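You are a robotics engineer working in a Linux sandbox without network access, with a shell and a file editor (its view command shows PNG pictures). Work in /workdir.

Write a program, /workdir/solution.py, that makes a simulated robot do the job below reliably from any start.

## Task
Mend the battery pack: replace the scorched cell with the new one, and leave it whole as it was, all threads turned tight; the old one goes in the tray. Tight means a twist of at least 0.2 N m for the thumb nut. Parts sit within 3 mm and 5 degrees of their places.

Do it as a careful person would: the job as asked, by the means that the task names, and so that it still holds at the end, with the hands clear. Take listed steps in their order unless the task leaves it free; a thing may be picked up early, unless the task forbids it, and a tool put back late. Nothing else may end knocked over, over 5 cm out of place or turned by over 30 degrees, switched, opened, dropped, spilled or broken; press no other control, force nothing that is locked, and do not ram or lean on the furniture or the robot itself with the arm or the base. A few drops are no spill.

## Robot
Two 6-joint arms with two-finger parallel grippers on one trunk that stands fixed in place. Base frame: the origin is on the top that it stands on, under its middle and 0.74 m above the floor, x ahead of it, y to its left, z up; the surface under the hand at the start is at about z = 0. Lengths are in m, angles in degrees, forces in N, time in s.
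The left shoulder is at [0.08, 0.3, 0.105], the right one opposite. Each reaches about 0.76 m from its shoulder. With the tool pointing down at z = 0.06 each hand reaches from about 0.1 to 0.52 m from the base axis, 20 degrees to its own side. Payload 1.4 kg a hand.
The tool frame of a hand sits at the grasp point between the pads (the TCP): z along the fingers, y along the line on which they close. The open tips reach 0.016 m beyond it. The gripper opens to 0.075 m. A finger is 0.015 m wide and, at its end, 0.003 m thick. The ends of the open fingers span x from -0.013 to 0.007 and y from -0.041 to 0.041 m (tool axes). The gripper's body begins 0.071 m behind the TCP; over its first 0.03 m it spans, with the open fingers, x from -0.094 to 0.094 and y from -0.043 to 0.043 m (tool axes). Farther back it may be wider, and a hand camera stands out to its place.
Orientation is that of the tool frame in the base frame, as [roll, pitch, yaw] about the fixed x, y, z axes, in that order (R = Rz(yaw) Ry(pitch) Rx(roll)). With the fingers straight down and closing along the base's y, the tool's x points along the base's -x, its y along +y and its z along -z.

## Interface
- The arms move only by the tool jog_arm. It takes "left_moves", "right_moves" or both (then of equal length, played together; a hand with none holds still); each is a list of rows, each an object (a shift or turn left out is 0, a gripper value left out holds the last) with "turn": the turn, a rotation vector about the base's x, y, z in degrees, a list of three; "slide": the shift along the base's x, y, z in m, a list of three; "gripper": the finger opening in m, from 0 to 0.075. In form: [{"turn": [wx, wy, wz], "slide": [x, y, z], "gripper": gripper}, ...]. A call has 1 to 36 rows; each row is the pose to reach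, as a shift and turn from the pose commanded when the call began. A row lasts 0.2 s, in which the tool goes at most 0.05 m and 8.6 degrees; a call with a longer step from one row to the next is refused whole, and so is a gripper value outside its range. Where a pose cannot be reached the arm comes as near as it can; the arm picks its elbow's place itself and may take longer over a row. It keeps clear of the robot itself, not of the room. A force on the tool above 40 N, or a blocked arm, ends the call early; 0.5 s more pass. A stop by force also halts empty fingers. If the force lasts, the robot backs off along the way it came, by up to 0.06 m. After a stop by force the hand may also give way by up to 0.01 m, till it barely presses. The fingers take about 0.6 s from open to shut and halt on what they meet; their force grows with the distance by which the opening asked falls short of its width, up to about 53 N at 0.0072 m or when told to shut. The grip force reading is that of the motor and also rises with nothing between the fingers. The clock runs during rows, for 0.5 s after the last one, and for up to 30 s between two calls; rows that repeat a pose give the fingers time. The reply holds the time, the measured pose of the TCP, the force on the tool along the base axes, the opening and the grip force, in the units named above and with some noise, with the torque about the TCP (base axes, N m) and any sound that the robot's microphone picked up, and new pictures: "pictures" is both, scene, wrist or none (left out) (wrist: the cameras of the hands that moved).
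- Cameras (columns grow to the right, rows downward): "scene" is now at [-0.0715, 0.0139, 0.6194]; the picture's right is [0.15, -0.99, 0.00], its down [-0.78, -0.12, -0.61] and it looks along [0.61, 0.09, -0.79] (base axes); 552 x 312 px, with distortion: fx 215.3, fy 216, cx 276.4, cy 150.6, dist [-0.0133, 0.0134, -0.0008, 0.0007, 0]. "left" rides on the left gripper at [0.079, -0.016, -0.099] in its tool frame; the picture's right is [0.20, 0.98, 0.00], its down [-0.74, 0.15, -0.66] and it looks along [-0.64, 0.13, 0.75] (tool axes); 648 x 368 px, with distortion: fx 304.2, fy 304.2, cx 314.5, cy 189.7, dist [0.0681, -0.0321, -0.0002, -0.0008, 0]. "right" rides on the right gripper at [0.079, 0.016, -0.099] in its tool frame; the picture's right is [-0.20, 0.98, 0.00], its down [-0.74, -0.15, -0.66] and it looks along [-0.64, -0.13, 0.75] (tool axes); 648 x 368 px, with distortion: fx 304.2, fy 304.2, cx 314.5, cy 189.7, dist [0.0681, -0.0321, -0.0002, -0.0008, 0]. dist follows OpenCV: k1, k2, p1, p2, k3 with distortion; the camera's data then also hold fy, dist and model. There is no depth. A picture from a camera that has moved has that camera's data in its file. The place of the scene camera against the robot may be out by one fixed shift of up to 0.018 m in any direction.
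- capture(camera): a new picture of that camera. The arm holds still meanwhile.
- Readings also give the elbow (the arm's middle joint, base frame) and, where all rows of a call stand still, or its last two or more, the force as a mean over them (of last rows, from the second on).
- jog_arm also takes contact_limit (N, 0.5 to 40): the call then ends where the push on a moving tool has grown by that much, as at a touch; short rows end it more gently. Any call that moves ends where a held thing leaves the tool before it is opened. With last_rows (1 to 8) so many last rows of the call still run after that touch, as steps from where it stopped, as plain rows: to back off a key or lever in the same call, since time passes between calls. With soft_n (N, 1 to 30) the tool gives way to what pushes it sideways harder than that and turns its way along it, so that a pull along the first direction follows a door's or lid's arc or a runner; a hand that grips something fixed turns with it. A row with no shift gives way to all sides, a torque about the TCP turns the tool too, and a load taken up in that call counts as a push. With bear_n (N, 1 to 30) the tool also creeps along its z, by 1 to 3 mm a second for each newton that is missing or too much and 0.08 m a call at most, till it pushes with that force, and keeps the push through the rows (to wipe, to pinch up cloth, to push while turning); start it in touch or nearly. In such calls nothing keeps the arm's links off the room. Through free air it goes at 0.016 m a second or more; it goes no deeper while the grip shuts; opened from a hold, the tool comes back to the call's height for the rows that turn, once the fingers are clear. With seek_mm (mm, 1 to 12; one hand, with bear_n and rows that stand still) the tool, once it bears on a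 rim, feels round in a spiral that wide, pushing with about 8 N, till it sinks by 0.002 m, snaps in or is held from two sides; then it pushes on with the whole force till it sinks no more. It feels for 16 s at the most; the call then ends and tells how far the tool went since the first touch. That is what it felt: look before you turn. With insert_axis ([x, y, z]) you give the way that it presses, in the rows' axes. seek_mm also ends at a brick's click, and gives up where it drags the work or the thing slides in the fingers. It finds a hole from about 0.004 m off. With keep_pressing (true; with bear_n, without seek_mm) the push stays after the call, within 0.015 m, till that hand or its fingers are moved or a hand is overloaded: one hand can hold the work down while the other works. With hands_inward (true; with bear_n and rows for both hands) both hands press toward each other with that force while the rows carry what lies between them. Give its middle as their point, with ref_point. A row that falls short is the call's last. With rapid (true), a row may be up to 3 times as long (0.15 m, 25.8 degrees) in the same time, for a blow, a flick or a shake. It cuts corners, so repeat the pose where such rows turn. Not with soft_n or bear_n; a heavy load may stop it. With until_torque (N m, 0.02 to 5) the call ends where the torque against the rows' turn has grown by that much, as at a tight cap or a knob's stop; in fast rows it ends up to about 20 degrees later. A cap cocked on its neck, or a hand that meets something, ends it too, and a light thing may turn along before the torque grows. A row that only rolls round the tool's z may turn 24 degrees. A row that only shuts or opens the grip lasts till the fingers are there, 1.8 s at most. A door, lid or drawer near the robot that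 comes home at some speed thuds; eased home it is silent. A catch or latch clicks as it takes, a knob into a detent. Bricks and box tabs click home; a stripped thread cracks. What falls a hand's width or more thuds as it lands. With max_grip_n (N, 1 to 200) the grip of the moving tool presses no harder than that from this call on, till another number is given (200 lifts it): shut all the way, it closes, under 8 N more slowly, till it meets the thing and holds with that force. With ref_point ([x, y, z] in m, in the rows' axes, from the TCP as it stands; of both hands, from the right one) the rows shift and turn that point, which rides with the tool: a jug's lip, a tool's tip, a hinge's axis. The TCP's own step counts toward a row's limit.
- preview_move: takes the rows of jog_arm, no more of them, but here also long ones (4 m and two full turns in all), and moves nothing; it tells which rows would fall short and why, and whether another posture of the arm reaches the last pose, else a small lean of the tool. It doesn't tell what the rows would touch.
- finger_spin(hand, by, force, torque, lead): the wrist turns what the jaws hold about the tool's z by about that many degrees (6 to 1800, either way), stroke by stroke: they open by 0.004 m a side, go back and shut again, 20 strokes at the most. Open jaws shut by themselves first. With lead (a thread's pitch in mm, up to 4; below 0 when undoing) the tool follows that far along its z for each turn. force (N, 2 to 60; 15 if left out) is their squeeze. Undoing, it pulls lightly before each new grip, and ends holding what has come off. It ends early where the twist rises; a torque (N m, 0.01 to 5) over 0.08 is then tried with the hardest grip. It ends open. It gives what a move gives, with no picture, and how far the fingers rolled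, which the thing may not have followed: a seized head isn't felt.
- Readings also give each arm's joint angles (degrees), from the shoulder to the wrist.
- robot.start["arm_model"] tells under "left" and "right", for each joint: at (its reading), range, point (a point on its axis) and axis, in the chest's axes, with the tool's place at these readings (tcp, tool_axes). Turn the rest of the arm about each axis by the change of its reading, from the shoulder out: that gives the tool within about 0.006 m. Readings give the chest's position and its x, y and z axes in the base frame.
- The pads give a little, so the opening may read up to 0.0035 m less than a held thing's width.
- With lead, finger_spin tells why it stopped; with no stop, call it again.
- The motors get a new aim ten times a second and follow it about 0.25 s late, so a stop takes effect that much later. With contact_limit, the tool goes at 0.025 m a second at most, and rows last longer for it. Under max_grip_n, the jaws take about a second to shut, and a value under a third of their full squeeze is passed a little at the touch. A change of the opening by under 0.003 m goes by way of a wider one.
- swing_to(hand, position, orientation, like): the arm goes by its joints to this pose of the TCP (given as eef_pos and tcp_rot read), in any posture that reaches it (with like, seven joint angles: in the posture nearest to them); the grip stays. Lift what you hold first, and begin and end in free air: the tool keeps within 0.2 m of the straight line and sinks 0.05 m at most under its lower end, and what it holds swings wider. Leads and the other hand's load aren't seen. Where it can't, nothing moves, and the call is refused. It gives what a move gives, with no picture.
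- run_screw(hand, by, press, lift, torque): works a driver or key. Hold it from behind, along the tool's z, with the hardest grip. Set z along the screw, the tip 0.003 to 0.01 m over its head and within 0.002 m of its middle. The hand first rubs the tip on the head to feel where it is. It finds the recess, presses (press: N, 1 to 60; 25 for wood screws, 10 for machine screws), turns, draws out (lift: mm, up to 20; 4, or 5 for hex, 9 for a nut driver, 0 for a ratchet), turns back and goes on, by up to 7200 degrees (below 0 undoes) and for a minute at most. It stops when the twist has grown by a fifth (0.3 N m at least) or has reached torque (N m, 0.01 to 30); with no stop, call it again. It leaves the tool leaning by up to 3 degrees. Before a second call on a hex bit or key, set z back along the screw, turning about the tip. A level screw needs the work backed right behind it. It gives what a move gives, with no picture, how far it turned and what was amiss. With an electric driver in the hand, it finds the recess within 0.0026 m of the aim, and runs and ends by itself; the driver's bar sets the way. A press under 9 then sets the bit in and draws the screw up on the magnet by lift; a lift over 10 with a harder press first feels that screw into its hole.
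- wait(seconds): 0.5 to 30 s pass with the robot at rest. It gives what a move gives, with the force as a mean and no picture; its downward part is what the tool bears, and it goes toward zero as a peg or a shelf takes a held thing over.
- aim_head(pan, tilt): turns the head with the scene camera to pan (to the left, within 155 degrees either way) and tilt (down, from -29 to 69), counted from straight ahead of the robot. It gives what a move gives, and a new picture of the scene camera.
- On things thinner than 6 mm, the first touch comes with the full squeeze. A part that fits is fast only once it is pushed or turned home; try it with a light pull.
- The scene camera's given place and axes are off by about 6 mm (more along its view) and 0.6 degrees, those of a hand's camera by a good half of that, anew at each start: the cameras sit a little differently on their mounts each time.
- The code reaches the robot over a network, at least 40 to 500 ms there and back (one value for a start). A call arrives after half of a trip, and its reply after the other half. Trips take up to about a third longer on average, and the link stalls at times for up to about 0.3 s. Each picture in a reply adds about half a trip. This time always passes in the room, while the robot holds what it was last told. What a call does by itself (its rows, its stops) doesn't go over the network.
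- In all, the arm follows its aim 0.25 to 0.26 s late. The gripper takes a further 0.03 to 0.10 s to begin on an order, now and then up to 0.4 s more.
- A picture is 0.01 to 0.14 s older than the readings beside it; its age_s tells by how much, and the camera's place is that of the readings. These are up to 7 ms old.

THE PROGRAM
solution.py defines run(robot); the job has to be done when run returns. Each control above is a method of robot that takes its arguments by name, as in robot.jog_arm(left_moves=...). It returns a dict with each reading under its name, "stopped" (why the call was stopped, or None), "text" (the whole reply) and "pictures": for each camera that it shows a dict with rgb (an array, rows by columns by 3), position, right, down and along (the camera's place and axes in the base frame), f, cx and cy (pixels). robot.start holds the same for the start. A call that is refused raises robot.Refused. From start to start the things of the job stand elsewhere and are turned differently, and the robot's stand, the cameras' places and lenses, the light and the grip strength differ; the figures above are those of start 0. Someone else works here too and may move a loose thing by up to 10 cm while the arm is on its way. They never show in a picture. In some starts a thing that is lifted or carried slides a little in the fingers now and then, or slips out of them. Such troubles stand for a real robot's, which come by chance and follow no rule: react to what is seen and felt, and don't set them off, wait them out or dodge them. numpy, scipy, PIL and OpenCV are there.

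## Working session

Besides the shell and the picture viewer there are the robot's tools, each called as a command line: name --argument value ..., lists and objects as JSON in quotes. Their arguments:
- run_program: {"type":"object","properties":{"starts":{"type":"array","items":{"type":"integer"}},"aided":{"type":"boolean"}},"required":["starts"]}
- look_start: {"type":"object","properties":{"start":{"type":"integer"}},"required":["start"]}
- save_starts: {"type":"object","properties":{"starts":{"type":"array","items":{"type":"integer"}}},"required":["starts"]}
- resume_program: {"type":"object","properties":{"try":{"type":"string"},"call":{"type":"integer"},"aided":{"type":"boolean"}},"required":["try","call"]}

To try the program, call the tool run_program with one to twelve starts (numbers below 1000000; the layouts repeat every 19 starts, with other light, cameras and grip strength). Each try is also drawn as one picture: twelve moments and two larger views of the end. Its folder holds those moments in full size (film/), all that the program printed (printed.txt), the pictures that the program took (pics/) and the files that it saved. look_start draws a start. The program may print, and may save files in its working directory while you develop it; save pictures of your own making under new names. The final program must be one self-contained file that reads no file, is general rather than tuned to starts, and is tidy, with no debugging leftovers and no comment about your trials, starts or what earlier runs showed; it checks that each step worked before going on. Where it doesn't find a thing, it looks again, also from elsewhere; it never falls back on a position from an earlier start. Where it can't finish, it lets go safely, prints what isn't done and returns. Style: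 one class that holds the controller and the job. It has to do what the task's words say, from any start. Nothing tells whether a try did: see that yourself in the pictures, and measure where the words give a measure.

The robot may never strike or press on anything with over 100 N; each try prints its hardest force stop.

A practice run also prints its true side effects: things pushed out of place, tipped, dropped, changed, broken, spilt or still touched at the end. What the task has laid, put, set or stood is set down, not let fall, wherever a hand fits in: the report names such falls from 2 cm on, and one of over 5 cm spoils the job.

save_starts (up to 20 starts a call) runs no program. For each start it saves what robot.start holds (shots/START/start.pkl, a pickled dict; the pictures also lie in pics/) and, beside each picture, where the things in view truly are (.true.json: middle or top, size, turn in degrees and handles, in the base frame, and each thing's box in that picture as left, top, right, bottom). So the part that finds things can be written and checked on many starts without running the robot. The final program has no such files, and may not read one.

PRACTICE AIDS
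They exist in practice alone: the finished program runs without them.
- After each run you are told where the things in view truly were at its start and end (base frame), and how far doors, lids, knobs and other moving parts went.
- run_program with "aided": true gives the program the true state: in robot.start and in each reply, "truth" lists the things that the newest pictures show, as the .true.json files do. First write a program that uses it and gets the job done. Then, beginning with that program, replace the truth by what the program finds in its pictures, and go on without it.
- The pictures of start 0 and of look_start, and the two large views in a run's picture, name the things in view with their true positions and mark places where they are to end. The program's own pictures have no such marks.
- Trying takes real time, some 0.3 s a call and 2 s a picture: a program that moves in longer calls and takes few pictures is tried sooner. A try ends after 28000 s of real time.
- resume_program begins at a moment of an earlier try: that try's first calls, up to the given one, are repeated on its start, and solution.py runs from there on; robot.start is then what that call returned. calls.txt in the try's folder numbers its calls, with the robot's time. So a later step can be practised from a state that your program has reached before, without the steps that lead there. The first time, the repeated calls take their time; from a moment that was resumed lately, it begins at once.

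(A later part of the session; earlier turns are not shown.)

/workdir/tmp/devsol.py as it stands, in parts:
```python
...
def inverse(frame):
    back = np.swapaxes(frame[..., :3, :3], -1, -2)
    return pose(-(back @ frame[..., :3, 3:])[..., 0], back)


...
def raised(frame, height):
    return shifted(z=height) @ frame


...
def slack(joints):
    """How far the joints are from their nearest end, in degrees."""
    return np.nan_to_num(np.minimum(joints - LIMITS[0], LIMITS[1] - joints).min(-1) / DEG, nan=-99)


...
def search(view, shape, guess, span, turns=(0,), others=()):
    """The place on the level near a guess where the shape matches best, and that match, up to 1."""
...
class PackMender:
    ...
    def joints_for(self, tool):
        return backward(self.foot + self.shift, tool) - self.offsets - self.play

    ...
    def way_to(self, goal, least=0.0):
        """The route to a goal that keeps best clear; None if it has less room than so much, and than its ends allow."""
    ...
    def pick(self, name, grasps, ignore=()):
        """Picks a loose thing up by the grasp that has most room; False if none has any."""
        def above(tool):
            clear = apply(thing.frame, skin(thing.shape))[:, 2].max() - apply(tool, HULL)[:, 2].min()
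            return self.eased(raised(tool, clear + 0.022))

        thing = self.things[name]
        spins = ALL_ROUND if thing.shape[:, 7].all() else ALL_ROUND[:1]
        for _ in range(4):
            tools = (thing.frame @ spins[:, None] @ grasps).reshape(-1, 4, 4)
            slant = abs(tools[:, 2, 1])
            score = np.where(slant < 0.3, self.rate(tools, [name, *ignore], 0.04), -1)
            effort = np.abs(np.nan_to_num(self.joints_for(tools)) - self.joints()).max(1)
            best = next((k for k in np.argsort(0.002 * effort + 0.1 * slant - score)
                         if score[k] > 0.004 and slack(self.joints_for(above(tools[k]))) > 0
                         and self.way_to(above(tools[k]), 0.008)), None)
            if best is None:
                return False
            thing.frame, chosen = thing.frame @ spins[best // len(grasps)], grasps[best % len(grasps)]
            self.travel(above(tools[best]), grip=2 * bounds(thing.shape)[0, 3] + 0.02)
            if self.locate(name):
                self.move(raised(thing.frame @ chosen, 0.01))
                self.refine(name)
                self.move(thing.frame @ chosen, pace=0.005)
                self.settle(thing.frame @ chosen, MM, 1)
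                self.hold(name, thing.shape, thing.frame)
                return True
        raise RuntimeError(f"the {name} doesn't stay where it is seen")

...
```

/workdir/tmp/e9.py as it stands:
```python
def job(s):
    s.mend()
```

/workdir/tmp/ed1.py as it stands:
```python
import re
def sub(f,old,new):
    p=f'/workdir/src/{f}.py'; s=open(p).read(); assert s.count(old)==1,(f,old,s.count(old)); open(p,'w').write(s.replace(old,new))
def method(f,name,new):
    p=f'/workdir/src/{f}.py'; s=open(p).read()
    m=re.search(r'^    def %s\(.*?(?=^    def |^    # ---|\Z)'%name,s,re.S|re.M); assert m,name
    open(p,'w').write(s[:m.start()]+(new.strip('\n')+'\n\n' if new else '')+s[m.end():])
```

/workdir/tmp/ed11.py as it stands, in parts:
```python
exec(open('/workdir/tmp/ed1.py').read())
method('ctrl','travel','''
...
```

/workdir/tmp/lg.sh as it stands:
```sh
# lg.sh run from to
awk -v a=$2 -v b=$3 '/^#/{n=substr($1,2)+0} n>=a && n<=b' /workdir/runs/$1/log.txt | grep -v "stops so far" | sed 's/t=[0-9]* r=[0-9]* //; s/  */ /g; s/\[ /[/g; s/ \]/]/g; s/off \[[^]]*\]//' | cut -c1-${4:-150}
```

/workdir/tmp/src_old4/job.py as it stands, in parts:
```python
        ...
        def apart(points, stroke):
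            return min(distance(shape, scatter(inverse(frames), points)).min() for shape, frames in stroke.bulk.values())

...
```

```bash
cd /workdir; sed -n 5,32p tmp/fk3/123.txt | cut -c1-170; echo; sed -n 12,30p tmp/fk3/47.txt | cut -c1-170; sed -n 60,116p src/shapes.py
```

```text
#3 t=9 r=0 travel to [ 313. -205.  146.] [ 24.  -4. 102.  74. -19.  68.] room 35 miss [-0. -0. -0.  0. -0.  0.]
#3 t=9 r=0 MARK bring_pack_near
#4 t=12 r=4 travel to [ 373. -265.  118.] [ 5. 19. 84. 77. -0.  8.] room 1000 miss [ 0.  0. -0.  0.  0.  0.]
#5 t=15 r=4 move [ 373.1 -264.8   78.5] miss [-0.  0.  0.  0.  0.  0.] F [-0.5, 0.4, 0.2]
#6 t=16 r=4 grip 0.000 tool [ 373.1 -264.8   78.5] F [-0.5, 0.4, 0.2] [0.01, -0.01, -0.01] gap 0.024 0.1
#7 t=18 r=4 move [ 373.1 -264.8   92.5] miss [ 0. -0. -0. -0.  0. -0.] F [-0.5, 0.4, 0.2]
#8 t=19 r=4 move [ 373.1 -264.8   87.5] miss [ 0.  0.  0. -0.  0. -0.] F [-0.5, 0.4, 0.2]
#9 t=21 r=4 move [ 333.1 -264.8   87.5] miss [ 0.  0. -0.  0. -0. -0.] F [-0.5, 0.4, 0.2]
#10 t=23 r=4 touch [ 333.1 -264.8   71.5] miss [-0.  0.  0. -0. -0. -0.] F [-0.5, 0.4, 0.2]
#11 t=25 r=4 grip 0.036 tool [ 333.1 -264.8   71.5] F [-0.5, 0.4, 0.2] [0.01, -0.01, -0.01] gap 0.036000000000000004 0.1
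#12 t=26 r=4 move [ 333.1 -264.8  106.5] miss [-0.  0.  0.  0. -0.  0.] F [-0.5, 0.4, 0.2]
#12 t=26 r=4 MARK stand_up new cell
CLOSE #13 right travel ['hand-stand 8']
#13 t=33 r=7 travel to [ 140. -174.  118.] [113.  -0. 135.  85. -38. -31.] room 8 miss [ 0. -0. -0. -0. -0. -0.]
#14 t=35 r=7 move [ 140.4 -174.2   55.7] miss [-0.  0.  0.  0. -0.  0.] F [-0.5, 0.4, 0.2]
#15 t=36 r=7 move [ 140.4 -174.2   45.7] miss [ 0.  0.  0.  0. -0.  0.] F [-0.5, 0.4, 0.2]
#16 t=37 r=7 grip 0.000 tool [ 140.4 -174.2   45.7] F [-0.5, 0.4, 0.2] [0.01, -0.01, -0.01] gap 0.017 0.1
CLOSE #17 right travel ['hand-stand -1']
#17 t=44 r=9 travel to [ 167. -160.   41.] [ 75. -30. 148.  51. -37.  71.] room 1 miss [-0. -0. -0.  0.  0. -0.]
#18 t=46 r=9 touch [ 166.8 -160.    17.4] miss [-0.  0.  0.  0.  0.  0.] F [-0.5, 0.4, 0.2]
#19 t=48 r=9 touch [ 166.8 -160.    16.9] miss [-0.  0. -0.  0.  0. -0.] F [-0.5, 0.4, 0.2]
#20 t=49 r=9 grip 0.027 tool [ 166.8 -160.    16.9] F [-0.5, 0.4, 0.2] [0.01, -0.01, -0.01] gap 0.027000000000000003 0.1
#22 t=53 r=9 grip 0.000 tool [ 198.8 -160.    18.1] F [-0.5, 0.4, 0.2] [0.01, -0.01, -0.01] gap 0.017 0.1
#23 t=60 r=9 travel to [ 231. -157.   72.] [ 68. -15. 137.  56. -52.  87.] room 1000 miss [ 0.  0. -0.  0.  0.  0.]
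#24 t=62 r=9 touch [ 231.5 -156.9   47.8] miss [-0. -0.  0. -0.  0. -0.] F [-0.5, 0.4, 0.2]
#25 t=63 r=9 touch [ 231.5 -156.9   47.3] miss [-0. -0.  0. -0.  0. -0.] F [-0.5, 0.4, 0.2]
#26 t=64 r=9 grip 0.031 tool [ 231.5 -156.9   47.3] F [-0.5, 0.4, 0.2] [0.01, -0.01, -0.01] gap 0.031 0.1
#27 t=66 r=9 move [ 231.5 -156.9   87.3] miss [ 0. -0.  0. -0. -0. -0.] F [-0.5, 0.4, 0.2]

#9 t=21 r=5 move [ 334.7 -262.5   87.5] miss [0. 0. 0. 0. 0. 0.] F [-0.5, 0.4, 0.2]
#10 t=23 r=5 touch [ 334.7 -262.5   71.5] miss [ 0.  0. -0.  0. -0. -0.] F [-0.5, 0.4, 0.2]
#11 t=24 r=5 grip 0.036 tool [ 334.7 -262.5   71.5] F [-0.5, 0.4, 0.2] [0.01, -0.01, -0.01] gap 0.036000000000000004 0.1
#12 t=26 r=5 move [ 334.7 -262.5  106.5] miss [ 0. -0.  0. -0.  0.  0.] F [-0.5, 0.4, 0.2]
#12 t=26 r=5 MARK stand_up new cell
#13 t=32 r=7 travel to [ 135. -159.  112.] [103. -25. 135.  85. -51. 108.] room 1000 miss [-0.  0. -0.  0. -0.  0.]
#14 t=34 r=7 move [ 134.9 -159.1   61.3] miss [ 0.  0. -0.  0. -0. -0.] F [-0.5, 0.4, 0.2]
#15 t=36 r=7 move [ 134.9 -159.1   51.3] miss [-0.  0.  0.  0.  0.  0.] F [-0.5, 0.4, 0.2]
#16 t=37 r=7 grip 0.000 tool [ 134.9 -159.1   51.3] F [-0.5, 0.4, 0.2] [0.01, -0.01, -0.01] gap 0.017 0.1
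#17 t=44 r=7 travel to [ 179. -140.   37.] [ 32.  25. 112.  76.  19.  26.] room 1000 miss [ 0. -0. -0.  0. -0.  0.]
#18 t=46 r=7 touch [ 178.8 -140.    13.1] miss [ 0.  0. -0. -0. -0. -0.] F [-0.5, 0.4, 0.2]
#19 t=47 r=7 touch [ 178.8 -140.    12.6] miss [ 0. -0. -0. -0.  0. -0.] F [-0.5, 0.4, 0.2]
#20 t=48 r=7 grip 0.027 tool [ 178.8 -140.    12.6] F [-0.5, 0.4, 0.2] [0.01, -0.01, -0.01] gap 0.027000000000000003 0.1
#22 t=53 r=8 move [ 146.8 -140.    21.4] miss [-0. -0. -0. -0. -0. -0.] F [-0.5, 0.4, 0.2]
#23 t=55 r=8 grip 0.000 tool [ 146.8 -140.    21.4] F [-0.5, 0.4, 0.2] [0.01, -0.01, -0.01] gap 0.017 0.1
#25 t=64 r=8 travel to [ 334. -391.   66.] [-50.  23. 116.  64.  48.  59.] room 1000 miss [-0.  0. -0. -0. -0.  0.]
#26 t=67 r=8 touch [ 333.8 -390.8   42.2] miss [-0. -0.  0.  0.  0.  0.] F [-0.5, 0.4, 0.2]
#27 t=68 r=8 touch [ 333.8 -390.8   41.7] miss [ 0. -0.  0.  0.  0.  0.] F [-0.5, 0.4, 0.2]
#28 t=69 r=8 grip 0.031 tool [ 333.8 -390.8   41.7] F [-0.5, 0.4, 0.2] [0.01, -0.01, -0.01] gap 0.031 0.1
                 block(-94, 0, 4, 44, 6, 6.2, RED)] + [rod(x, 0, 12.8, 6, 60.3, METAL) for x in POSTS]
                + [rod(x, 0, 5.8, 60.3, 93.5, METAL) for x in POSTS])
LID = lifted([block(0, 0, 179, 26.7, 60.5, 73, ORANGE), block(0, 0, 181.3, 26.7, 73, 75, GREEN),
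              block(0, 3, 43.8, 16.5, 75, 87.6, BLACK), block(-54.1, 2.5, 12.7, 12.7, 75, 83.6, RED),
              block(54.1, 2.5, 12.7, 12.7, 75, 83.6, BLACK)]
             + [rod(x, 2.5, 5, 83.6, 85, METAL) for x in (-54.1, 54.1)]
             + [block(x, -9, 33, 5, 75, 75.2, METAL) for x in (-23, 23)]
             + [block(x, y, 6, 4, 75, 76, BLACK) for x in (-34.7, 34.7) for y in (-0.9, 7.1)], 0, -LID_SEAT)
NUT = np.array([rod(0, 0, 25.2, 4.7, 14.2, METAL), rod(0, 0, 12, 0, 4.7, METAL),
                rod(0, 0, 25.2, 14.2, 14.3, MIRROR), rod(0, 0, 6.8, 14.3, 14.4, BLACK)])
CELL = np.array([rod(0, 0, 18, -32.5, 21.5, TEAL), rod(0, 0, 18, 21.5, 32.5, RED),
                 rod(0, 0, 14, -32.6, -32.5, MIRROR), rod(0, 0, 8, 32.5, 33, MIRROR)])
SCORCHED = np.array([rod(0, 0, 18, -32.5, 32.5, BROWN)])
TRAY = np.array([block(0, 0, 130, 100, 0, 4, RED)] + [block(x, 0, 3, 100, 4, 35, RED) for x in (-63.5, 63.5)]
                + [block(0, y, 130, 3, 4, 35, RED) for y in (-48.5, 48.5)])
HOLDER = np.array([block(0, 0, 224, 56, 0, 4, WOOD), block(0, 0, 216, 32, 4, 24, WOOD)])
LEAFLET = np.array([block(0, 148, 420, 297, -4, 0, PAPER)] + [block(*print_, 0, 0.1, BLACK) for print_ in (
    (-28, 70, 112, 44), (122, 67, 132, 34), (-149, 184, 80, 14), (-48, 210, 54, 22))]
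                   + [block(55, 212, 74, 14, 0, 0.1, ORANGE)])
LEANING = turned(X, 63 * DEG)
WALL = np.array([block(0, 185, 1600, 100, 0, 900, BLACK)])
STAND = np.array([rod(0, 0, 60, 0, 620, BLACK), block(0, 0, 100, 100, 0, 10, BLACK)]
                 + [rod(60, y, 100, 0, 300, BLACK) for y in (-300, 300)]
                 + [block(60, y, 70, 200, 0, 8, BLACK) for y in (-300, 300)])
IDLE_HAND = np.array([block(-43, 0, 104, 130, -230, 16, BLACK), block(60, 0, 104, 80, -140, -85, BLACK)])

UPRIGHT, FLIP = np.eye(4), turned(Y, np.pi)
CELL_RESTS = [raised(UPRIGHT, 32.5 * MM), raised(FLIP, 32.5 * MM), raised(turned(Y, np.pi / 2), 9 * MM)]
ALL_ROUND = turned(Z, np.arange(0, 360, 15) * DEG)

TOP_GRASPS = grasp(21.5, 0, np.array([0, 180]))
LYING_GRASPS = grasp(*combine([0, -16, 16], [-128, -109, -90, -71, -52, 52, 71, 90, 109, 128]))
LID_GRASPS = grasp(5, 0, np.array([0, 180]), np.array([20, -20]))

# Turning a nut, in degrees: its whole thread, the wrist's roll to each side, and the turn of one full stroke.
FREE_TURN, ROLL, STROKE = 2160, 110, 236
EASE = np.cumsum([1, 2] + [3] * 7 + [2, 1]) / 27
HUMP = np.minimum(1, np.minimum(4 * EASE, 6 * (1 - EASE)))
# Bracing the pack through a nut at its +x end: the force in N, and the hand's tilt with its moment in N m.
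BRACING, TILT, TILTING = np.array([-2, 1.3, -17]), 2 * DEG, 0.65

# Per kind of loose thing: the paint to seek it by, and the ways it can rest.
KINDS = {"tray": (RED, [UPRIGHT]), "pack": (GREEN, [UPRIGHT]), "holder": (WOOD, [UPRIGHT]),
         "new": (TEAL, CELL_RESTS), "old": (BROWN, CELL_RESTS[::2]), "lid": (GREEN, [UPRIGHT]),
         "nut": (METAL, [UPRIGHT])}

# A finger's outline in the tool's frame, y counted outward from its pad, and the hand's bulk.
FINGER = np.array([[-39.6, 1.35, -23.7], [-6.1, -0.55, 13], [7.6, 0.2, 16], [6.25, 2.6, 15.8],
                   [6.35, 7.45, -11.85], [6.6, 24, -51.8]]) * MM
FINGER_ROOT = np.array([[-85, 4, -70], [-85, 26, -70], [7, 4, -63], [7, 26, -63]]) * MM
CARRIAGE = np.array([[x, y, z] for x in (10, -40) for y in (-24, 38) for z in (-64, -70)]) * MM
HULL = np.array(
    [[x, y * half, z] for z, back, front, half, count in (
        (16, -6, 7, 22, 2), (0, -18, 7, 24, 3), (-16, -33, 7, 28, 3), (-34, -50, 7, 36, 4),
        (-52, -70, 7, 45, 5), (-71, -94, 10, 47, 5), (-85, 95, 95, 40, 1), (-104, -90, 112, 45, 7),
        (-135, -85, 85, 40, 5), (-170, -85, -5, 40, 2), (-205, -85, -5, 40, 2))
     for x in np.linspace(back, front, count) for y in (-1, 0, 1)]) * MM
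```

```bash
cd /workdir; sed -n 250,284p src/job.py
```

```text
            if self.pick(name, makeshifts) or self.pick(name, makeshifts, ["nut 0", "nut 1"]):
                self.park(grasps)
            elif self.apart_from(name, self.pack[None])[0] < 0.06:
                self.shift_pack(name)
        raise RuntimeError(f"the hand can't get at the {name}")

    def bench_place(self, tilt, *later):
        """A free place of the bench for the held thing, tilted so, that also suits one of each later set of grasps."""
        x, y, yaw = combine(np.arange(0.1, 0.48, 0.02), np.arange(-0.42, 0.43, 0.02), np.arange(0, 360, 20) * DEG)
        out = np.hypot(x - self.foot[0], y - self.foot[1])
        usable = on_bench(x, y) & (out > 0.17) & (out < 0.39)
        places = flat(x, y, yaw)[usable] @ resting(self.held.shape, tilt)
        apart = self.room(places, skin(self.held.shape))
        score = 0.7 * apart
        for grasps in [[inverse(self.held.frame)], *later]:
            left = score > 0
            score[left] = np.minimum(score[left], np.max([self.rate(places[left] @ tool) for tool in grasps], axis=0))
        if score.max() <= 0:
            raise RuntimeError(f"there is no room for the {self.held.name}")
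        way = np.linalg.norm(places[:, :3, 3] - self.tool()[:3, 3], axis=1)
        cramped = (0.22 - np.hypot(*places[:, :2, 3].T)).clip(0) + (abs(out[usable] - 0.29) - 0.06).clip(0)
        return places[np.where(score > 0, score + 0.05 * apart.clip(0, 0.08) - 0.01 * way - 0.1 * cramped, -1).argmax()]

    def set_down(self, place, height=0.02, wider=0.014):
        """Brings the held thing to rest at a place, and opens the fingers."""
        self.travel(raised(place, height) @ inverse(self.held.frame))
        self.inspect(self.look())
        goal = place @ inverse(self.held.frame)
        self.move(raised(goal, -4 * MM), pace=0.004, touch=True)
        self.move(raised(self.tool(), -0.5 * MM), touch=True)
        name = self.held.name
        self.release(wider)
        self.things[name].frame = place

    def park(self, *later):
```

```bash
cd /workdir; python3 - <<'E'
exec(open('/workdir/tmp/ed1.py').read())
sub('job','''        return places[np.where(score > 0, score + 0.05 * apart.clip(0, 0.08) - 0.01 * way - 0.1 * cramped, -1).argmax()]
''','''        order = np.argsort(0.01 * way + 0.1 * cramped - 0.05 * apart.clip(0, 0.08) - score)
        best = places[order[score[order] > 0]]
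        return next((place for place in best[:200:20]
                     if self.way_to(raised(place, 0.02) @ inverse(self.held.frame), 0.006)), best[0])
''')
E
OUT=tmp/devsol.py python3 tmp/mk.py tmp/e9.py; rm -f tmp/fk3/*; time (echo 123 47 9 66 161 180 199 218 237 256 275 294 0 1 2 3 4 5 6 7 8 10 11 12 13 14 15 16 17 18 | tr ' ' '\n' | xargs -P2 -I{} sh -c 'OMP_NUM_THREADS=1 python3 tmp/fake.py {} > tmp/fk3/{}.txt 2>&1'); for f in tmp/fk3/*.txt; do echo $f $(tail -n1 $f | cut -c1-100) $(grep -c Trying $f) $(grep -h CLOSE $f | grep -v "\['hand-pack [1-4]'\]" | cut -c1-80 | head -3); done
```

```text
tmp/fk3/0.txt The pack is mended. 0
tmp/fk3/1.txt The pack is mended. 0
tmp/fk3/10.txt The pack is mended. 0
tmp/fk3/11.txt The pack is mended. 0 CLOSE #32 right travel ['hand-stand 8']
tmp/fk3/12.txt The pack is mended. 0
tmp/fk3/123.txt The pack is mended. 0 CLOSE #13 right travel ['hand-stand 8'] CLOSE #17 right travel ['hand-stand -1']
tmp/fk3/13.txt The pack is mended. 0
tmp/fk3/14.txt The pack is mended. 0
tmp/fk3/15.txt The pack is mended. 0
tmp/fk3/16.txt The pack is mended. 0
tmp/fk3/161.txt The pack is mended. 0
tmp/fk3/17.txt The pack is mended. 0
tmp/fk3/18.txt The pack is mended. 0
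tmp/fk3/180.txt The pack is mended. 0 CLOSE #32 right take_nut_off ['hand-stand 11'] CLOSE #34 right take_nut_off ['hand-stand 11'] CLOSE #36 right take_nut_off ['hand-stand 11']
tmp/fk3/199.txt The pack is mended. 0
tmp/fk3/2.txt The pack is mended. 0
tmp/fk3/218.txt The pack is mended. 0
tmp/fk3/237.txt The pack is mended. 0
tmp/fk3/256.txt The pack is mended. 0 CLOSE #50 right take_nut_off ['hand-stand 9'] CLOSE #162 right run_nut_down ['hand-stand 9'] CLOSE #204 right wrench ['hand-stand 11']
tmp/fk3/275.txt The pack is mended. 0
tmp/fk3/294.txt The pack is mended. 0
tmp/fk3/3.txt The pack is mended. 0
tmp/fk3/4.txt The pack is mended. 0
tmp/fk3/47.txt The pack is mended. 0
tmp/fk3/5.txt The pack is mended. 0
tmp/fk3/6.txt The pack is mended. 0
tmp/fk3/66.txt The pack is mended. 0 CLOSE #50 right take_nut_off ['hand-stand 10'] CLOSE #162 right run_nut_down ['hand-stand 9']
tmp/fk3/7.txt The pack is mended. 0
tmp/fk3/8.txt The pack is mended. 0
tmp/fk3/9.txt The pack is mended. 0
real	5m49.454s
user	10m41.338s
sys	0m34.820s
```

```bash
cd /workdir; python3 - <<'E'
exec(open('/workdir/tmp/ed1.py').read())
sub('job','''            best = next((k for k in np.argsort(0.002 * effort + 0.1 * slant - score)
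                         if score[k] > 0.004 and slack(self.joints_for(above(tools[k]))) > 0
                         and self.way_to(above(tools[k]), 0.008)), None)
''','''            order = [k for k in np.argsort(0.002 * effort + 0.1 * slant - score)
                     if score[k] > 0.004 and slack(self.joints_for(above(tools[k]))) > 0]
            best = next((k for least in (0.012, 0.007) for k in order if self.way_to(above(tools[k]), least)), None)
''')
E
OUT=tmp/devsol.py python3 tmp/mk.py tmp/e9.py; mkdir -p tmp/fk4; rm -f tmp/fk4/*; time (echo 123 47 9 66 0 1 2 3 4 5 6 7 8 10 11 12 13 14 15 16 17 18 | tr ' ' '\n' | xargs -P2 -I{} sh -c 'OMP_NUM_THREADS=1 python3 tmp/fake.py {} > tmp/fk4/{}.txt 2>&1'); for f in tmp/fk4/*.txt; do echo $f $(tail -n1 $f | cut -c1-100) $(grep -c Trying $f) diff $(diff <(sed 's/ r=[0-9]*//' $f) <(sed 's/ r=[0-9]*//' ${f/fk4/fk3}) | wc -l) $(grep -h CLOSE $f | grep -v "\['hand-pack [1-4]'\]" | cut -c1-80 | head -3); done
```

```text
tmp/fk4/0.txt The pack is mended. 0 diff 0
tmp/fk4/1.txt The pack is mended. 0 diff 0
tmp/fk4/10.txt The pack is mended. 0 diff 0
tmp/fk4/11.txt The pack is mended. 0 diff 0 CLOSE #32 right travel ['hand-stand 8']
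tmp/fk4/12.txt The pack is mended. 0 diff 0
tmp/fk4/123.txt The pack is mended. 0 diff 345
tmp/fk4/13.txt The pack is mended. 0 diff 0
tmp/fk4/14.txt The pack is mended. 0 diff 0
tmp/fk4/15.txt The pack is mended. 0 diff 0
tmp/fk4/16.txt The pack is mended. 0 diff 0
tmp/fk4/17.txt The pack is mended. 0 diff 0
tmp/fk4/18.txt The pack is mended. 0 diff 0
tmp/fk4/2.txt The pack is mended. 0 diff 0
tmp/fk4/3.txt The pack is mended. 0 diff 0
tmp/fk4/4.txt The pack is mended. 0 diff 0
tmp/fk4/47.txt The pack is mended. 0 diff 0
tmp/fk4/5.txt The pack is mended. 0 diff 0
tmp/fk4/6.txt The pack is mended. 0 diff 0
tmp/fk4/66.txt The pack is mended. 0 diff 0 CLOSE #50 right take_nut_off ['hand-stand 10'] CLOSE #162 right run_nut_down ['hand-stand 9']
tmp/fk4/7.txt The pack is mended. 0 diff 0
tmp/fk4/8.txt The pack is mended. 0 diff 0
tmp/fk4/9.txt The pack is mended. 0 diff 0
real	4m12.262s
user	7m46.574s
sys	0m24.589s
```

```bash
cd /workdir; cat tmp/a65.py; ls runs | tail -16; cat tmp/final.sh
```

```text
exec(open('/workdir/tmp/dev.py').read())
import json
V,L=load('047_start65',[199]); v0=V[199]; shape=np.vstack(list(v0.fitted.values()))
st=pickle.loads(L['marks']['fit_lid']); start=pickle.load(open('runs/047_start65/log.pkl','rb'))['log']
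r199=[r for n,c,k,r in start if n==199][0]; raw0=camframe(v0.pic); ims=[]
corr=inverse(raw0)@v0.frame
for n in (235,237,300,302,374,376):
    p=json.load(open(f'runs/046_start65/pics/{n}_left.json')); p['rgb']=cv2.imread(f'runs/046_start65/pics/{n}_left.png')[:,:,::-1].copy()
    if 'f' not in p: print(p.keys())
    v=develop(p,camframe(p)@corr); v.seen=v0.seen; tool=v.frame@inverse(v0.mount)
    axes=np.kron(np.eye(2),tool[:3,:3]); doubt=axes@np.diag(spread(3,0.4,3,0.5,3,0.5)**2)@axes.T
    h=fit(v,LID,tool@v0.held.frame,doubt); h2=fit(v,LID,tool@v0.held.frame,spread(3,3,3,3,3,3))
    if n in(235,300,374):
        g=search(v,shape,v0.pack,0.04,np.arange(-4,5)*4*DEG,[(LID,h.frame)])[0]
        f=max((fit(v,shape,g,spread(12,12,4,2,2,5),[(LID,h.frame)],start=g@shifted(x*MM,y*MM)@turned(Z,t*DEG)) for x,y,t in((0,0,0),(8,0,0),(-8,0,0),(0,4,3),(0,-4,-3))),key=lambda f:f.support); P=f.frame
    else: f=fit(v,shape,P,spread(2,2,2,1,1,1),[(LID,h.frame)])
    print(n,'lid %.2f'%h.support,h.count,show(difference(inverse(tool)@h.frame,v0.held.frame)),'free %.2f'%h2.support,show(difference(inverse(tool)@h2.frame,v0.held.frame)),'pack %.2f'%f.support,f.count,(f.frame[:3,3]*1000).round(1),np.degrees(heading(f.frame)).round(1),'lid in pack',show(difference(inverse(P)@h.frame,np.eye(4))))
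    ims.append(draw(v,[h,f],1))
grid(ims,2)
044_start55
045_start55
046_start62
046_start63
046_start64
046_start65
046_start66
046_start67
046_start68
046_start69
046_start70
046_start71
046_start75
046_start77
047_start65
047_start66
cd /workdir; { cat src/geom.py src/kin.py src/model.py src/shapes.py src/vision.py src/ctrl.py src/job.py; printf '\n\ndef run(robot):\n    PackMender(robot).mend()\n'; } | python3 -c "
import sys,re
s=sys.stdin.read()
s=re.sub(r'\n{4,}','\n\n\n',s)
s=re.sub(r'\n{3}(?=    (def |# ---))','\n\n',s)
open('solution.py','w').write(s)"
python3 -m pyflakes solution.py 2>&1 | head; awk 'length>120{print FILENAME": "FNR": "length}' solution.py; wc -l solution.py
```

```bash
cd /workdir; grep -n "def load" -A14 tmp/dev.py | head -30; sed -i "s/raw0=camframe(v0.pic)/raw0=camframe([w for w in L['views'] if w['n']==199][0]['pic']) if 'views' in L and any(w['n']==199 and 'pic' in w for w in L['views']) else camframe([w for w in pickle.load(open('runs\/047_start65\/log.pkl','rb'))['views'] if w['n']==199][0]['pic'])/" tmp/a65.py; timeout 300 python3 tmp/a65.py
```

```text
49:def load(run,only=None):
50-    L=pickle.load(open(f'/workdir/runs/{run}/log.pkl','rb')); out={}
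51-    for v in L['views'] if only is None else [min(L['views'],key=lambda v:abs(v['n']-n)) for n in only]:
52-        p=dict(v['pic']); p['rgb']=cv2.imdecode(p['rgb'],1); w=develop(p,v['frame']); w.seen=np.unpackbits(v['seen'])[:w.seen.size].reshape(w.seen.shape)>0
53-        w.raw=p['rgb']; w.__dict__.update({k:x for k,x in v.items() if k not in('pic','seen','frame')}); out[v['n']]=w
54-    return out,L
55-def plain(v,sc=1): 
56-    im=draw(v,[],sc).copy(); cv2.putText(im,str(v.n),(5,20),0,0.7,(255,255,0),2); return im
57-def crop(v,point,half=40,sc=6,res=()):
58-    c=np.rint(project(v,np.array([point]))[0]).astype(int); im=draw(v,res,sc)[::-1,::-1]
59-    im=cv2.copyMakeBorder(np.ascontiguousarray(im),*[half*sc]*4,0); c=c.clip(0,[647,367])
60-    o=np.ascontiguousarray(im[c[1]*sc:(c[1]+2*half)*sc,c[0]*sc:(c[0]+2*half)*sc][::-1,::-1])
61-    d=apply(inverse(v.frame),point)[2]; cv2.line(o,(10,30),(10+int(0.01/d*v.lens[0,0]*sc),30),(255,255,0),2); cv2.putText(o,str(v.n),(5,20),0,0.6,(255,255,0),1); return o
235 lid 0.67 287 [ 1.54 -0.03 -3.42  0.    0.45 -0.33] free 0.67 [ 1.54 -0.05 -3.42  0.08  0.47 -0.36] pack 0.82 437 [234.4  19.1  -2.9] -143.8 lid in pack [ -2.22 -44.39 107.18  -0.37  -0.16   0.38]
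237 lid 0.55 231 [ 0.5   0.27 -2.19  0.12  0.12 -0.26] free 0.54 [ 0.42  0.51 -2.19 -1.    0.17 -0.26] pack 0.48 36 [234.6  18.7  -2.9] -144.4 lid in pack [ 0.72  0.72 99.93 -0.24  0.18  0.11]
300 lid 0.64 271 [-2.45  0.   -0.77  0.09 -2.6  -0.21] free 0.62 [-2.55 -0.03 -0.65  0.35 -2.67 -0.19] pack 0.80 426 [234.7  18.8  -2.9] -143.8 lid in pack [ -4.95 -45.56 103.6   -0.3    2.75   0.31]
302 lid 0.50 212 [-3.49  0.15  2.35 -0.02 -6.36  0.04] free 0.50 [-3.54  0.24  2.45 -0.27 -6.44  0.04] pack 0.45 66 [237.   14.2  -3.5] -142.3 lid in pack [-1.62 -2.68 97.31 -0.85  4.06 -0.29]
374 lid 0.69 260 [ 1.68  0.19 -1.65  0.21  0.44  0.16] free 0.62 [ 1.38  0.27 -1.2   0.38  0.24  0.2 ] pack 0.80 400 [241.1   1.   -2.4] -135.4 lid in pack [ -0.66 -43.28 102.5   -0.14   0.17  -0.3 ]
376 lid 0.62 216 [ 1.47  0.28 -1.3   0.16  0.25  0.18] free 0.57 [ 1.29  0.28 -1.12  0.36  0.19  0.19] pack 0.81 61 [241.3   0.9  -2.4] -135.7 lid in pack [ -0.49   0.94 100.7    0.14   0.2    0.14]
```

View /workdir/m.png

```text
The path /workdir/m.png does not exist. Please provide a valid path.
```

```bash
cd /workdir; sed -n 195,310p runs/046_start65/calls.txt | cut -c1-150 | head -75; ls runs/046_start65; grep -n "def grid" -A8 tmp/dev.py
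```

```text
195 579.3 s jog_arm
196 580.4 s jog_arm
197 582.0 s jog_arm
198 588.2 s jog_arm
199 588.2 s capture
200 593.5 s jog_arm
201 593.6 s capture
202 602.8 s jog_arm
203 604.0 s jog_arm
204 605.2 s jog_arm
205 607.2 s jog_arm
206 608.4 s jog_arm
207 609.5 s jog_arm
208 610.7 s jog_arm
209 612.5 s jog_arm
210 613.7 s jog_arm
211 614.9 s jog_arm
212 616.1 s jog_arm
213 617.9 s jog_arm
214 619.1 s jog_arm
215 620.2 s jog_arm
216 621.4 s jog_arm
217 623.4 s jog_arm
218 624.6 s jog_arm
219 625.9 s jog_arm
220 627.1 s jog_arm
221 628.9 s jog_arm
222 630.0 s jog_arm
223 631.2 s jog_arm
224 632.4 s jog_arm
225 634.4 s jog_arm
226 635.6 s jog_arm
227 636.8 s jog_arm
228 638.6 s jog_arm
229 639.8 s jog_arm
230 641.0 s jog_arm
231 642.1 s jog_arm
232 644.1 s jog_arm
233 645.3 s jog_arm
234 647.1 s jog_arm
235 648.3 s jog_arm
236 650.3 s jog_arm
237 651.5 s jog_arm
238 652.7 s jog_arm
239 653.9 s jog_arm
240 655.9 s jog_arm
241 657.0 s jog_arm
242 658.2 s jog_arm
243 659.4 s jog_arm
244 661.2 s jog_arm
245 662.4 s jog_arm
246 663.8 s jog_arm
247 670.0 s jog_arm
248 670.0 s capture
249 674.7 s jog_arm
250 675.9 s jog_arm
251 677.1 s jog_arm
252 678.7 s jog_arm
253 680.0 s jog_arm
254 680.1 s capture
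255 687.0 s jog_arm
256 687.0 s capture
257 691.8 s jog_arm
258 693.0 s jog_arm
259 694.6 s jog_arm
260 700.1 s jog_arm
261 700.1 s capture
262 705.3 s jog_arm
263 705.4 s capture
264 709.8 s jog_arm
265 711.0 s jog_arm
266 712.2 s jog_arm
267 714.0 s jog_arm
268 715.1 s jog_arm
269 716.5 s jog_arm
calls.txt
film
film.png
pics
printed.txt
solution.py
15:def grid(ims,cols,out='/workdir/tmp/m.png'):
16-    H=max(i.shape[0] for i in ims);W=max(i.shape[1] for i in ims)
17-    ims=[cv2.copyMakeBorder(np.ascontiguousarray(i),0,H-i.shape[0],0,W-i.shape[1],0) for i in ims]
18-    while len(ims)%cols: ims.append(np.zeros_like(ims[0]))
19-    cv2.imwrite(out,np.vstack([np.hstack(ims[i:i+cols]) for i in range(0,len(ims),cols)]))
20-np.set_printoptions(precision=2,suppress=True,linewidth=170)
21-def show(d): return np.r_[d[:3]*1000,np.degrees(d[3:])].round(2)
22-def bundle(views,frames,build,par,free,iters=4,reaches=(4,3,2,2),others=None):
23-    """build(par)->shape (or list per view); refine par[free] and the frames"""
```

View /workdir/tmp/m.png

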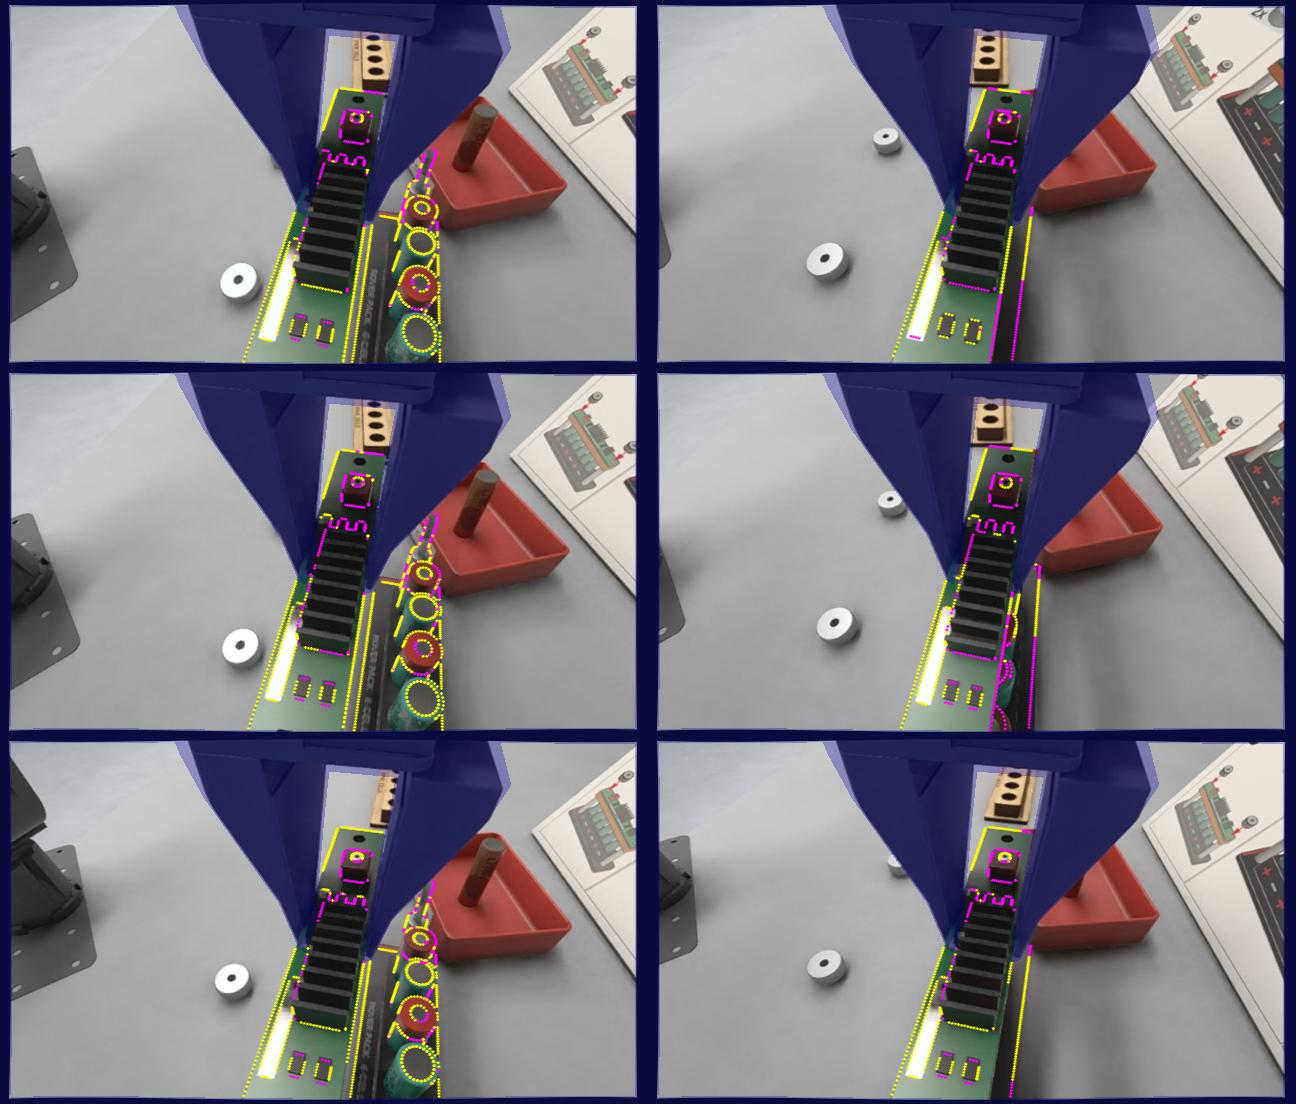

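```bash
cd /workdir; python3 - <<'E'
import glob,re
for f in sorted(glob.glob('runs/0[34]*_start*/log.txt')):
    L=open(f).read().split('\n')
    try: i=next(k for k,l in enumerate(L) if 'MARK fit_lid' in l); j=next(k for k,l in enumerate(L) if 'MARK fit_nut 0' in l and k>i)
    except StopIteration: continue
    S=L[i:j]; t=[k for k,l in enumerate(S) if ' touch ' in l]
    if not t: continue
    pre=S[:t[0]]; ih=[l for l in pre if 'in hand' in l]; pk=[l for l in pre if re.search(r' pack (poor )?[01]\.',l)]
    g=lambda l: re.sub(r'\s+',' ',re.sub(r'^#\d+ t=\d+ r=\d+ ','',l)).split(' off')[0][:62]
    print(f[5:16],'touches',len(t),'|',g(pk[-1]),'|',g(ih[-1])[12:] if ih else '')
E
```

```text
035_start38 touches 5 | pack 0.96 71 [-1.1 -1.6 -0.1 0. 0. -0.5] | 0.54 204 [0. 0. 0. 0. 0. 0.] [19.8 0. 17.3]
035_start39 touches 15 | pack 0.97 140 [ 5.3 -7.6 -0.4 -0.1 0.2 4.7] | 0.60 231 [0. 0. 0. 0. 0. 0.] [19.7 0. 18.3]
035_start40 touches 3 | pack 0.99 78 [-1.5 -0.7 -0.1 -0. 0. -0. ] | 0.68 255 [ 0.1 0. -0. -0.1 -0. -0. ] [18.1 -0.1 17
035_start41 touches 21 | pack 0.60 47 [-0. 0.1 0. 0. -0. 0.5] | 0.89 341 [ 0. -0. -0. 0.2 0. 0. ] [18.6 0.2 15. ]
035_start43 touches 3 | pack 0.99 73 [-0.3 -0.8 0. -0. -0. -0.1] | 0.82 305 [-0. -0. 0. 0.1 -0. 0. ] [22.5 0.1 19.3]
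035_start44 touches 3 | pack 1.00 65 [-0.4 -0.4 -0. -0. 0. 0.1] | 0.62 272 [-0.4 -0.1 0.9 -0. -0.5 -0.1] [19.7 0. 18
035_start45 touches 3 | pack 0.99 81 [ 0.3 -1.7 -0. -0. -0. -0.5] | 0.72 283 [ 0.1 -0. -0.1 -0. 0. 0. ] [18.7 -0.2 16.
035_start46 touches 3 | pack 0.99 73 [ 0.9 1.8 -0. 0. -0. 0.3] | 0.85 323 [-0. -0. 0. 0.2 -0. 0. ] [19.3 -0.1 17.7]
035_start47 touches 3 | pack 1.00 72 [ 0.1 0.4 0. 0. -0. -0.1] | 0.87 369 [ 0.2 0.1 -0.4 -0.1 0.2 0. ] [21.3 0.1 17
035_start48 touches 3 | pack 1.00 80 [ 0.2 0. -0. -0. 0. 0.1] | 0.91 334 [ 0. 0. -0. -0.1 0. -0. ] [19.2 -0.1 14.9
039_start21 touches 3 | pack 1.00 74 [-1.3 -0.8 -0.1 -0. 0. -0.1] | 0.70 260 [-0.2 -0. 0.4 -0.1 -0.3 -0. ] [17.4 -0.1 
039_start26 touches 3 | pack 1.00 66 [-0.3 -0.1 -0. -0. 0. 0.1] | 0.73 270 [-0. -0. -0. -0. -0. 0.] [18.8 -0. 18.5]
039_start28 touches 3 | pack 1.00 73 [ 3.2 1. 0.2 0. -0.1 0.1] | 0.87 309 [-0. 0. 0. -0.1 -0. -0. ] [20.7 0. 18.4]
039_start34 touches 3 | pack 1.00 71 [ 0.1 0.2 0. 0. -0. 0.2] | 0.92 345 [ 0.1 0. -0.2 -0. 0.1 0. ] [19.4 0.4 16.5
041_start50 touches 3 | pack 1.00 70 [ 0.6 0.1 0. -0. -0. 0.2] | 0.89 340 [-0.1 0. 0.1 -0. -0.1 0. ] [19.3 0.1 17.6
041_start51 touches 3 | pack 0.98 92 [ 1.9 0.5 -1.6 -0.1 0.5 0.3] | 0.83 295 [ 0. 0. -0.1 -0. 0. 0. ] [20.3 0.2 16.9]
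041_start52 touches 3 | pack 0.99 78 [-0.3 -1.7 -0. -0. 0. -0.6] | 0.59 221 [-0. 0. 0. -0. -0. -0.] [19.4 0.1 19.2]
041_start53 touches 3 | pack 1.00 68 [ 0.7 0.8 0. 0. -0. 0.1] | 0.62 293 [-0.3 -0.1 0.8 -0.1 -0.6 -0.1] [18.4 0.1 
041_start54 touches 3 | pack 0.99 77 [ 0.3 -1.4 -0. -0. -0. -0.1] | 0.79 280 [ 0. -0. 0.2 -0.1 -0.1 -0. ] [20.5 -0.2 1
041_start55 touches 3 | pack 0.99 79 [-1.3 -0.1 -0.1 -0. 0. -0. ] | 0.62 245 [ 0. 0. 0. -0.1 -0. -0. ] [21. 0. 17.3]
041_start57 touches 3 | pack 1.00 69 [ 0.5 -0.3 0. -0. -0. -0.1] | 0.62 226 [-0.1 0. 0.1 0.1 -0.2 0. ] [20.2 0.1 17.8
041_start59 touches 3 | pack 1.00 70 [ 0.9 -1.2 0. -0. -0. 0. ] | 0.73 345 [ 0. 0. -0.1 0. 0. -0. ] [19.6 0.1 17.1]
041_start60 touches 3 | pack 0.84 66 [-1.1 0.3 -0.1 -0. 0. 0.3] | 0.88 325 [ 0.1 0.1 -0.2 -0.1 0.1 0. ] [21.8 0.3 16
041_start61 touches 3 | pack 0.99 73 [ 0.3 1.9 0. 0. -0. 0.1] | 0.84 337 [ 0.2 0.2 -0.5 -0.2 0.2 -0. ] [21.2 0.2 1
```

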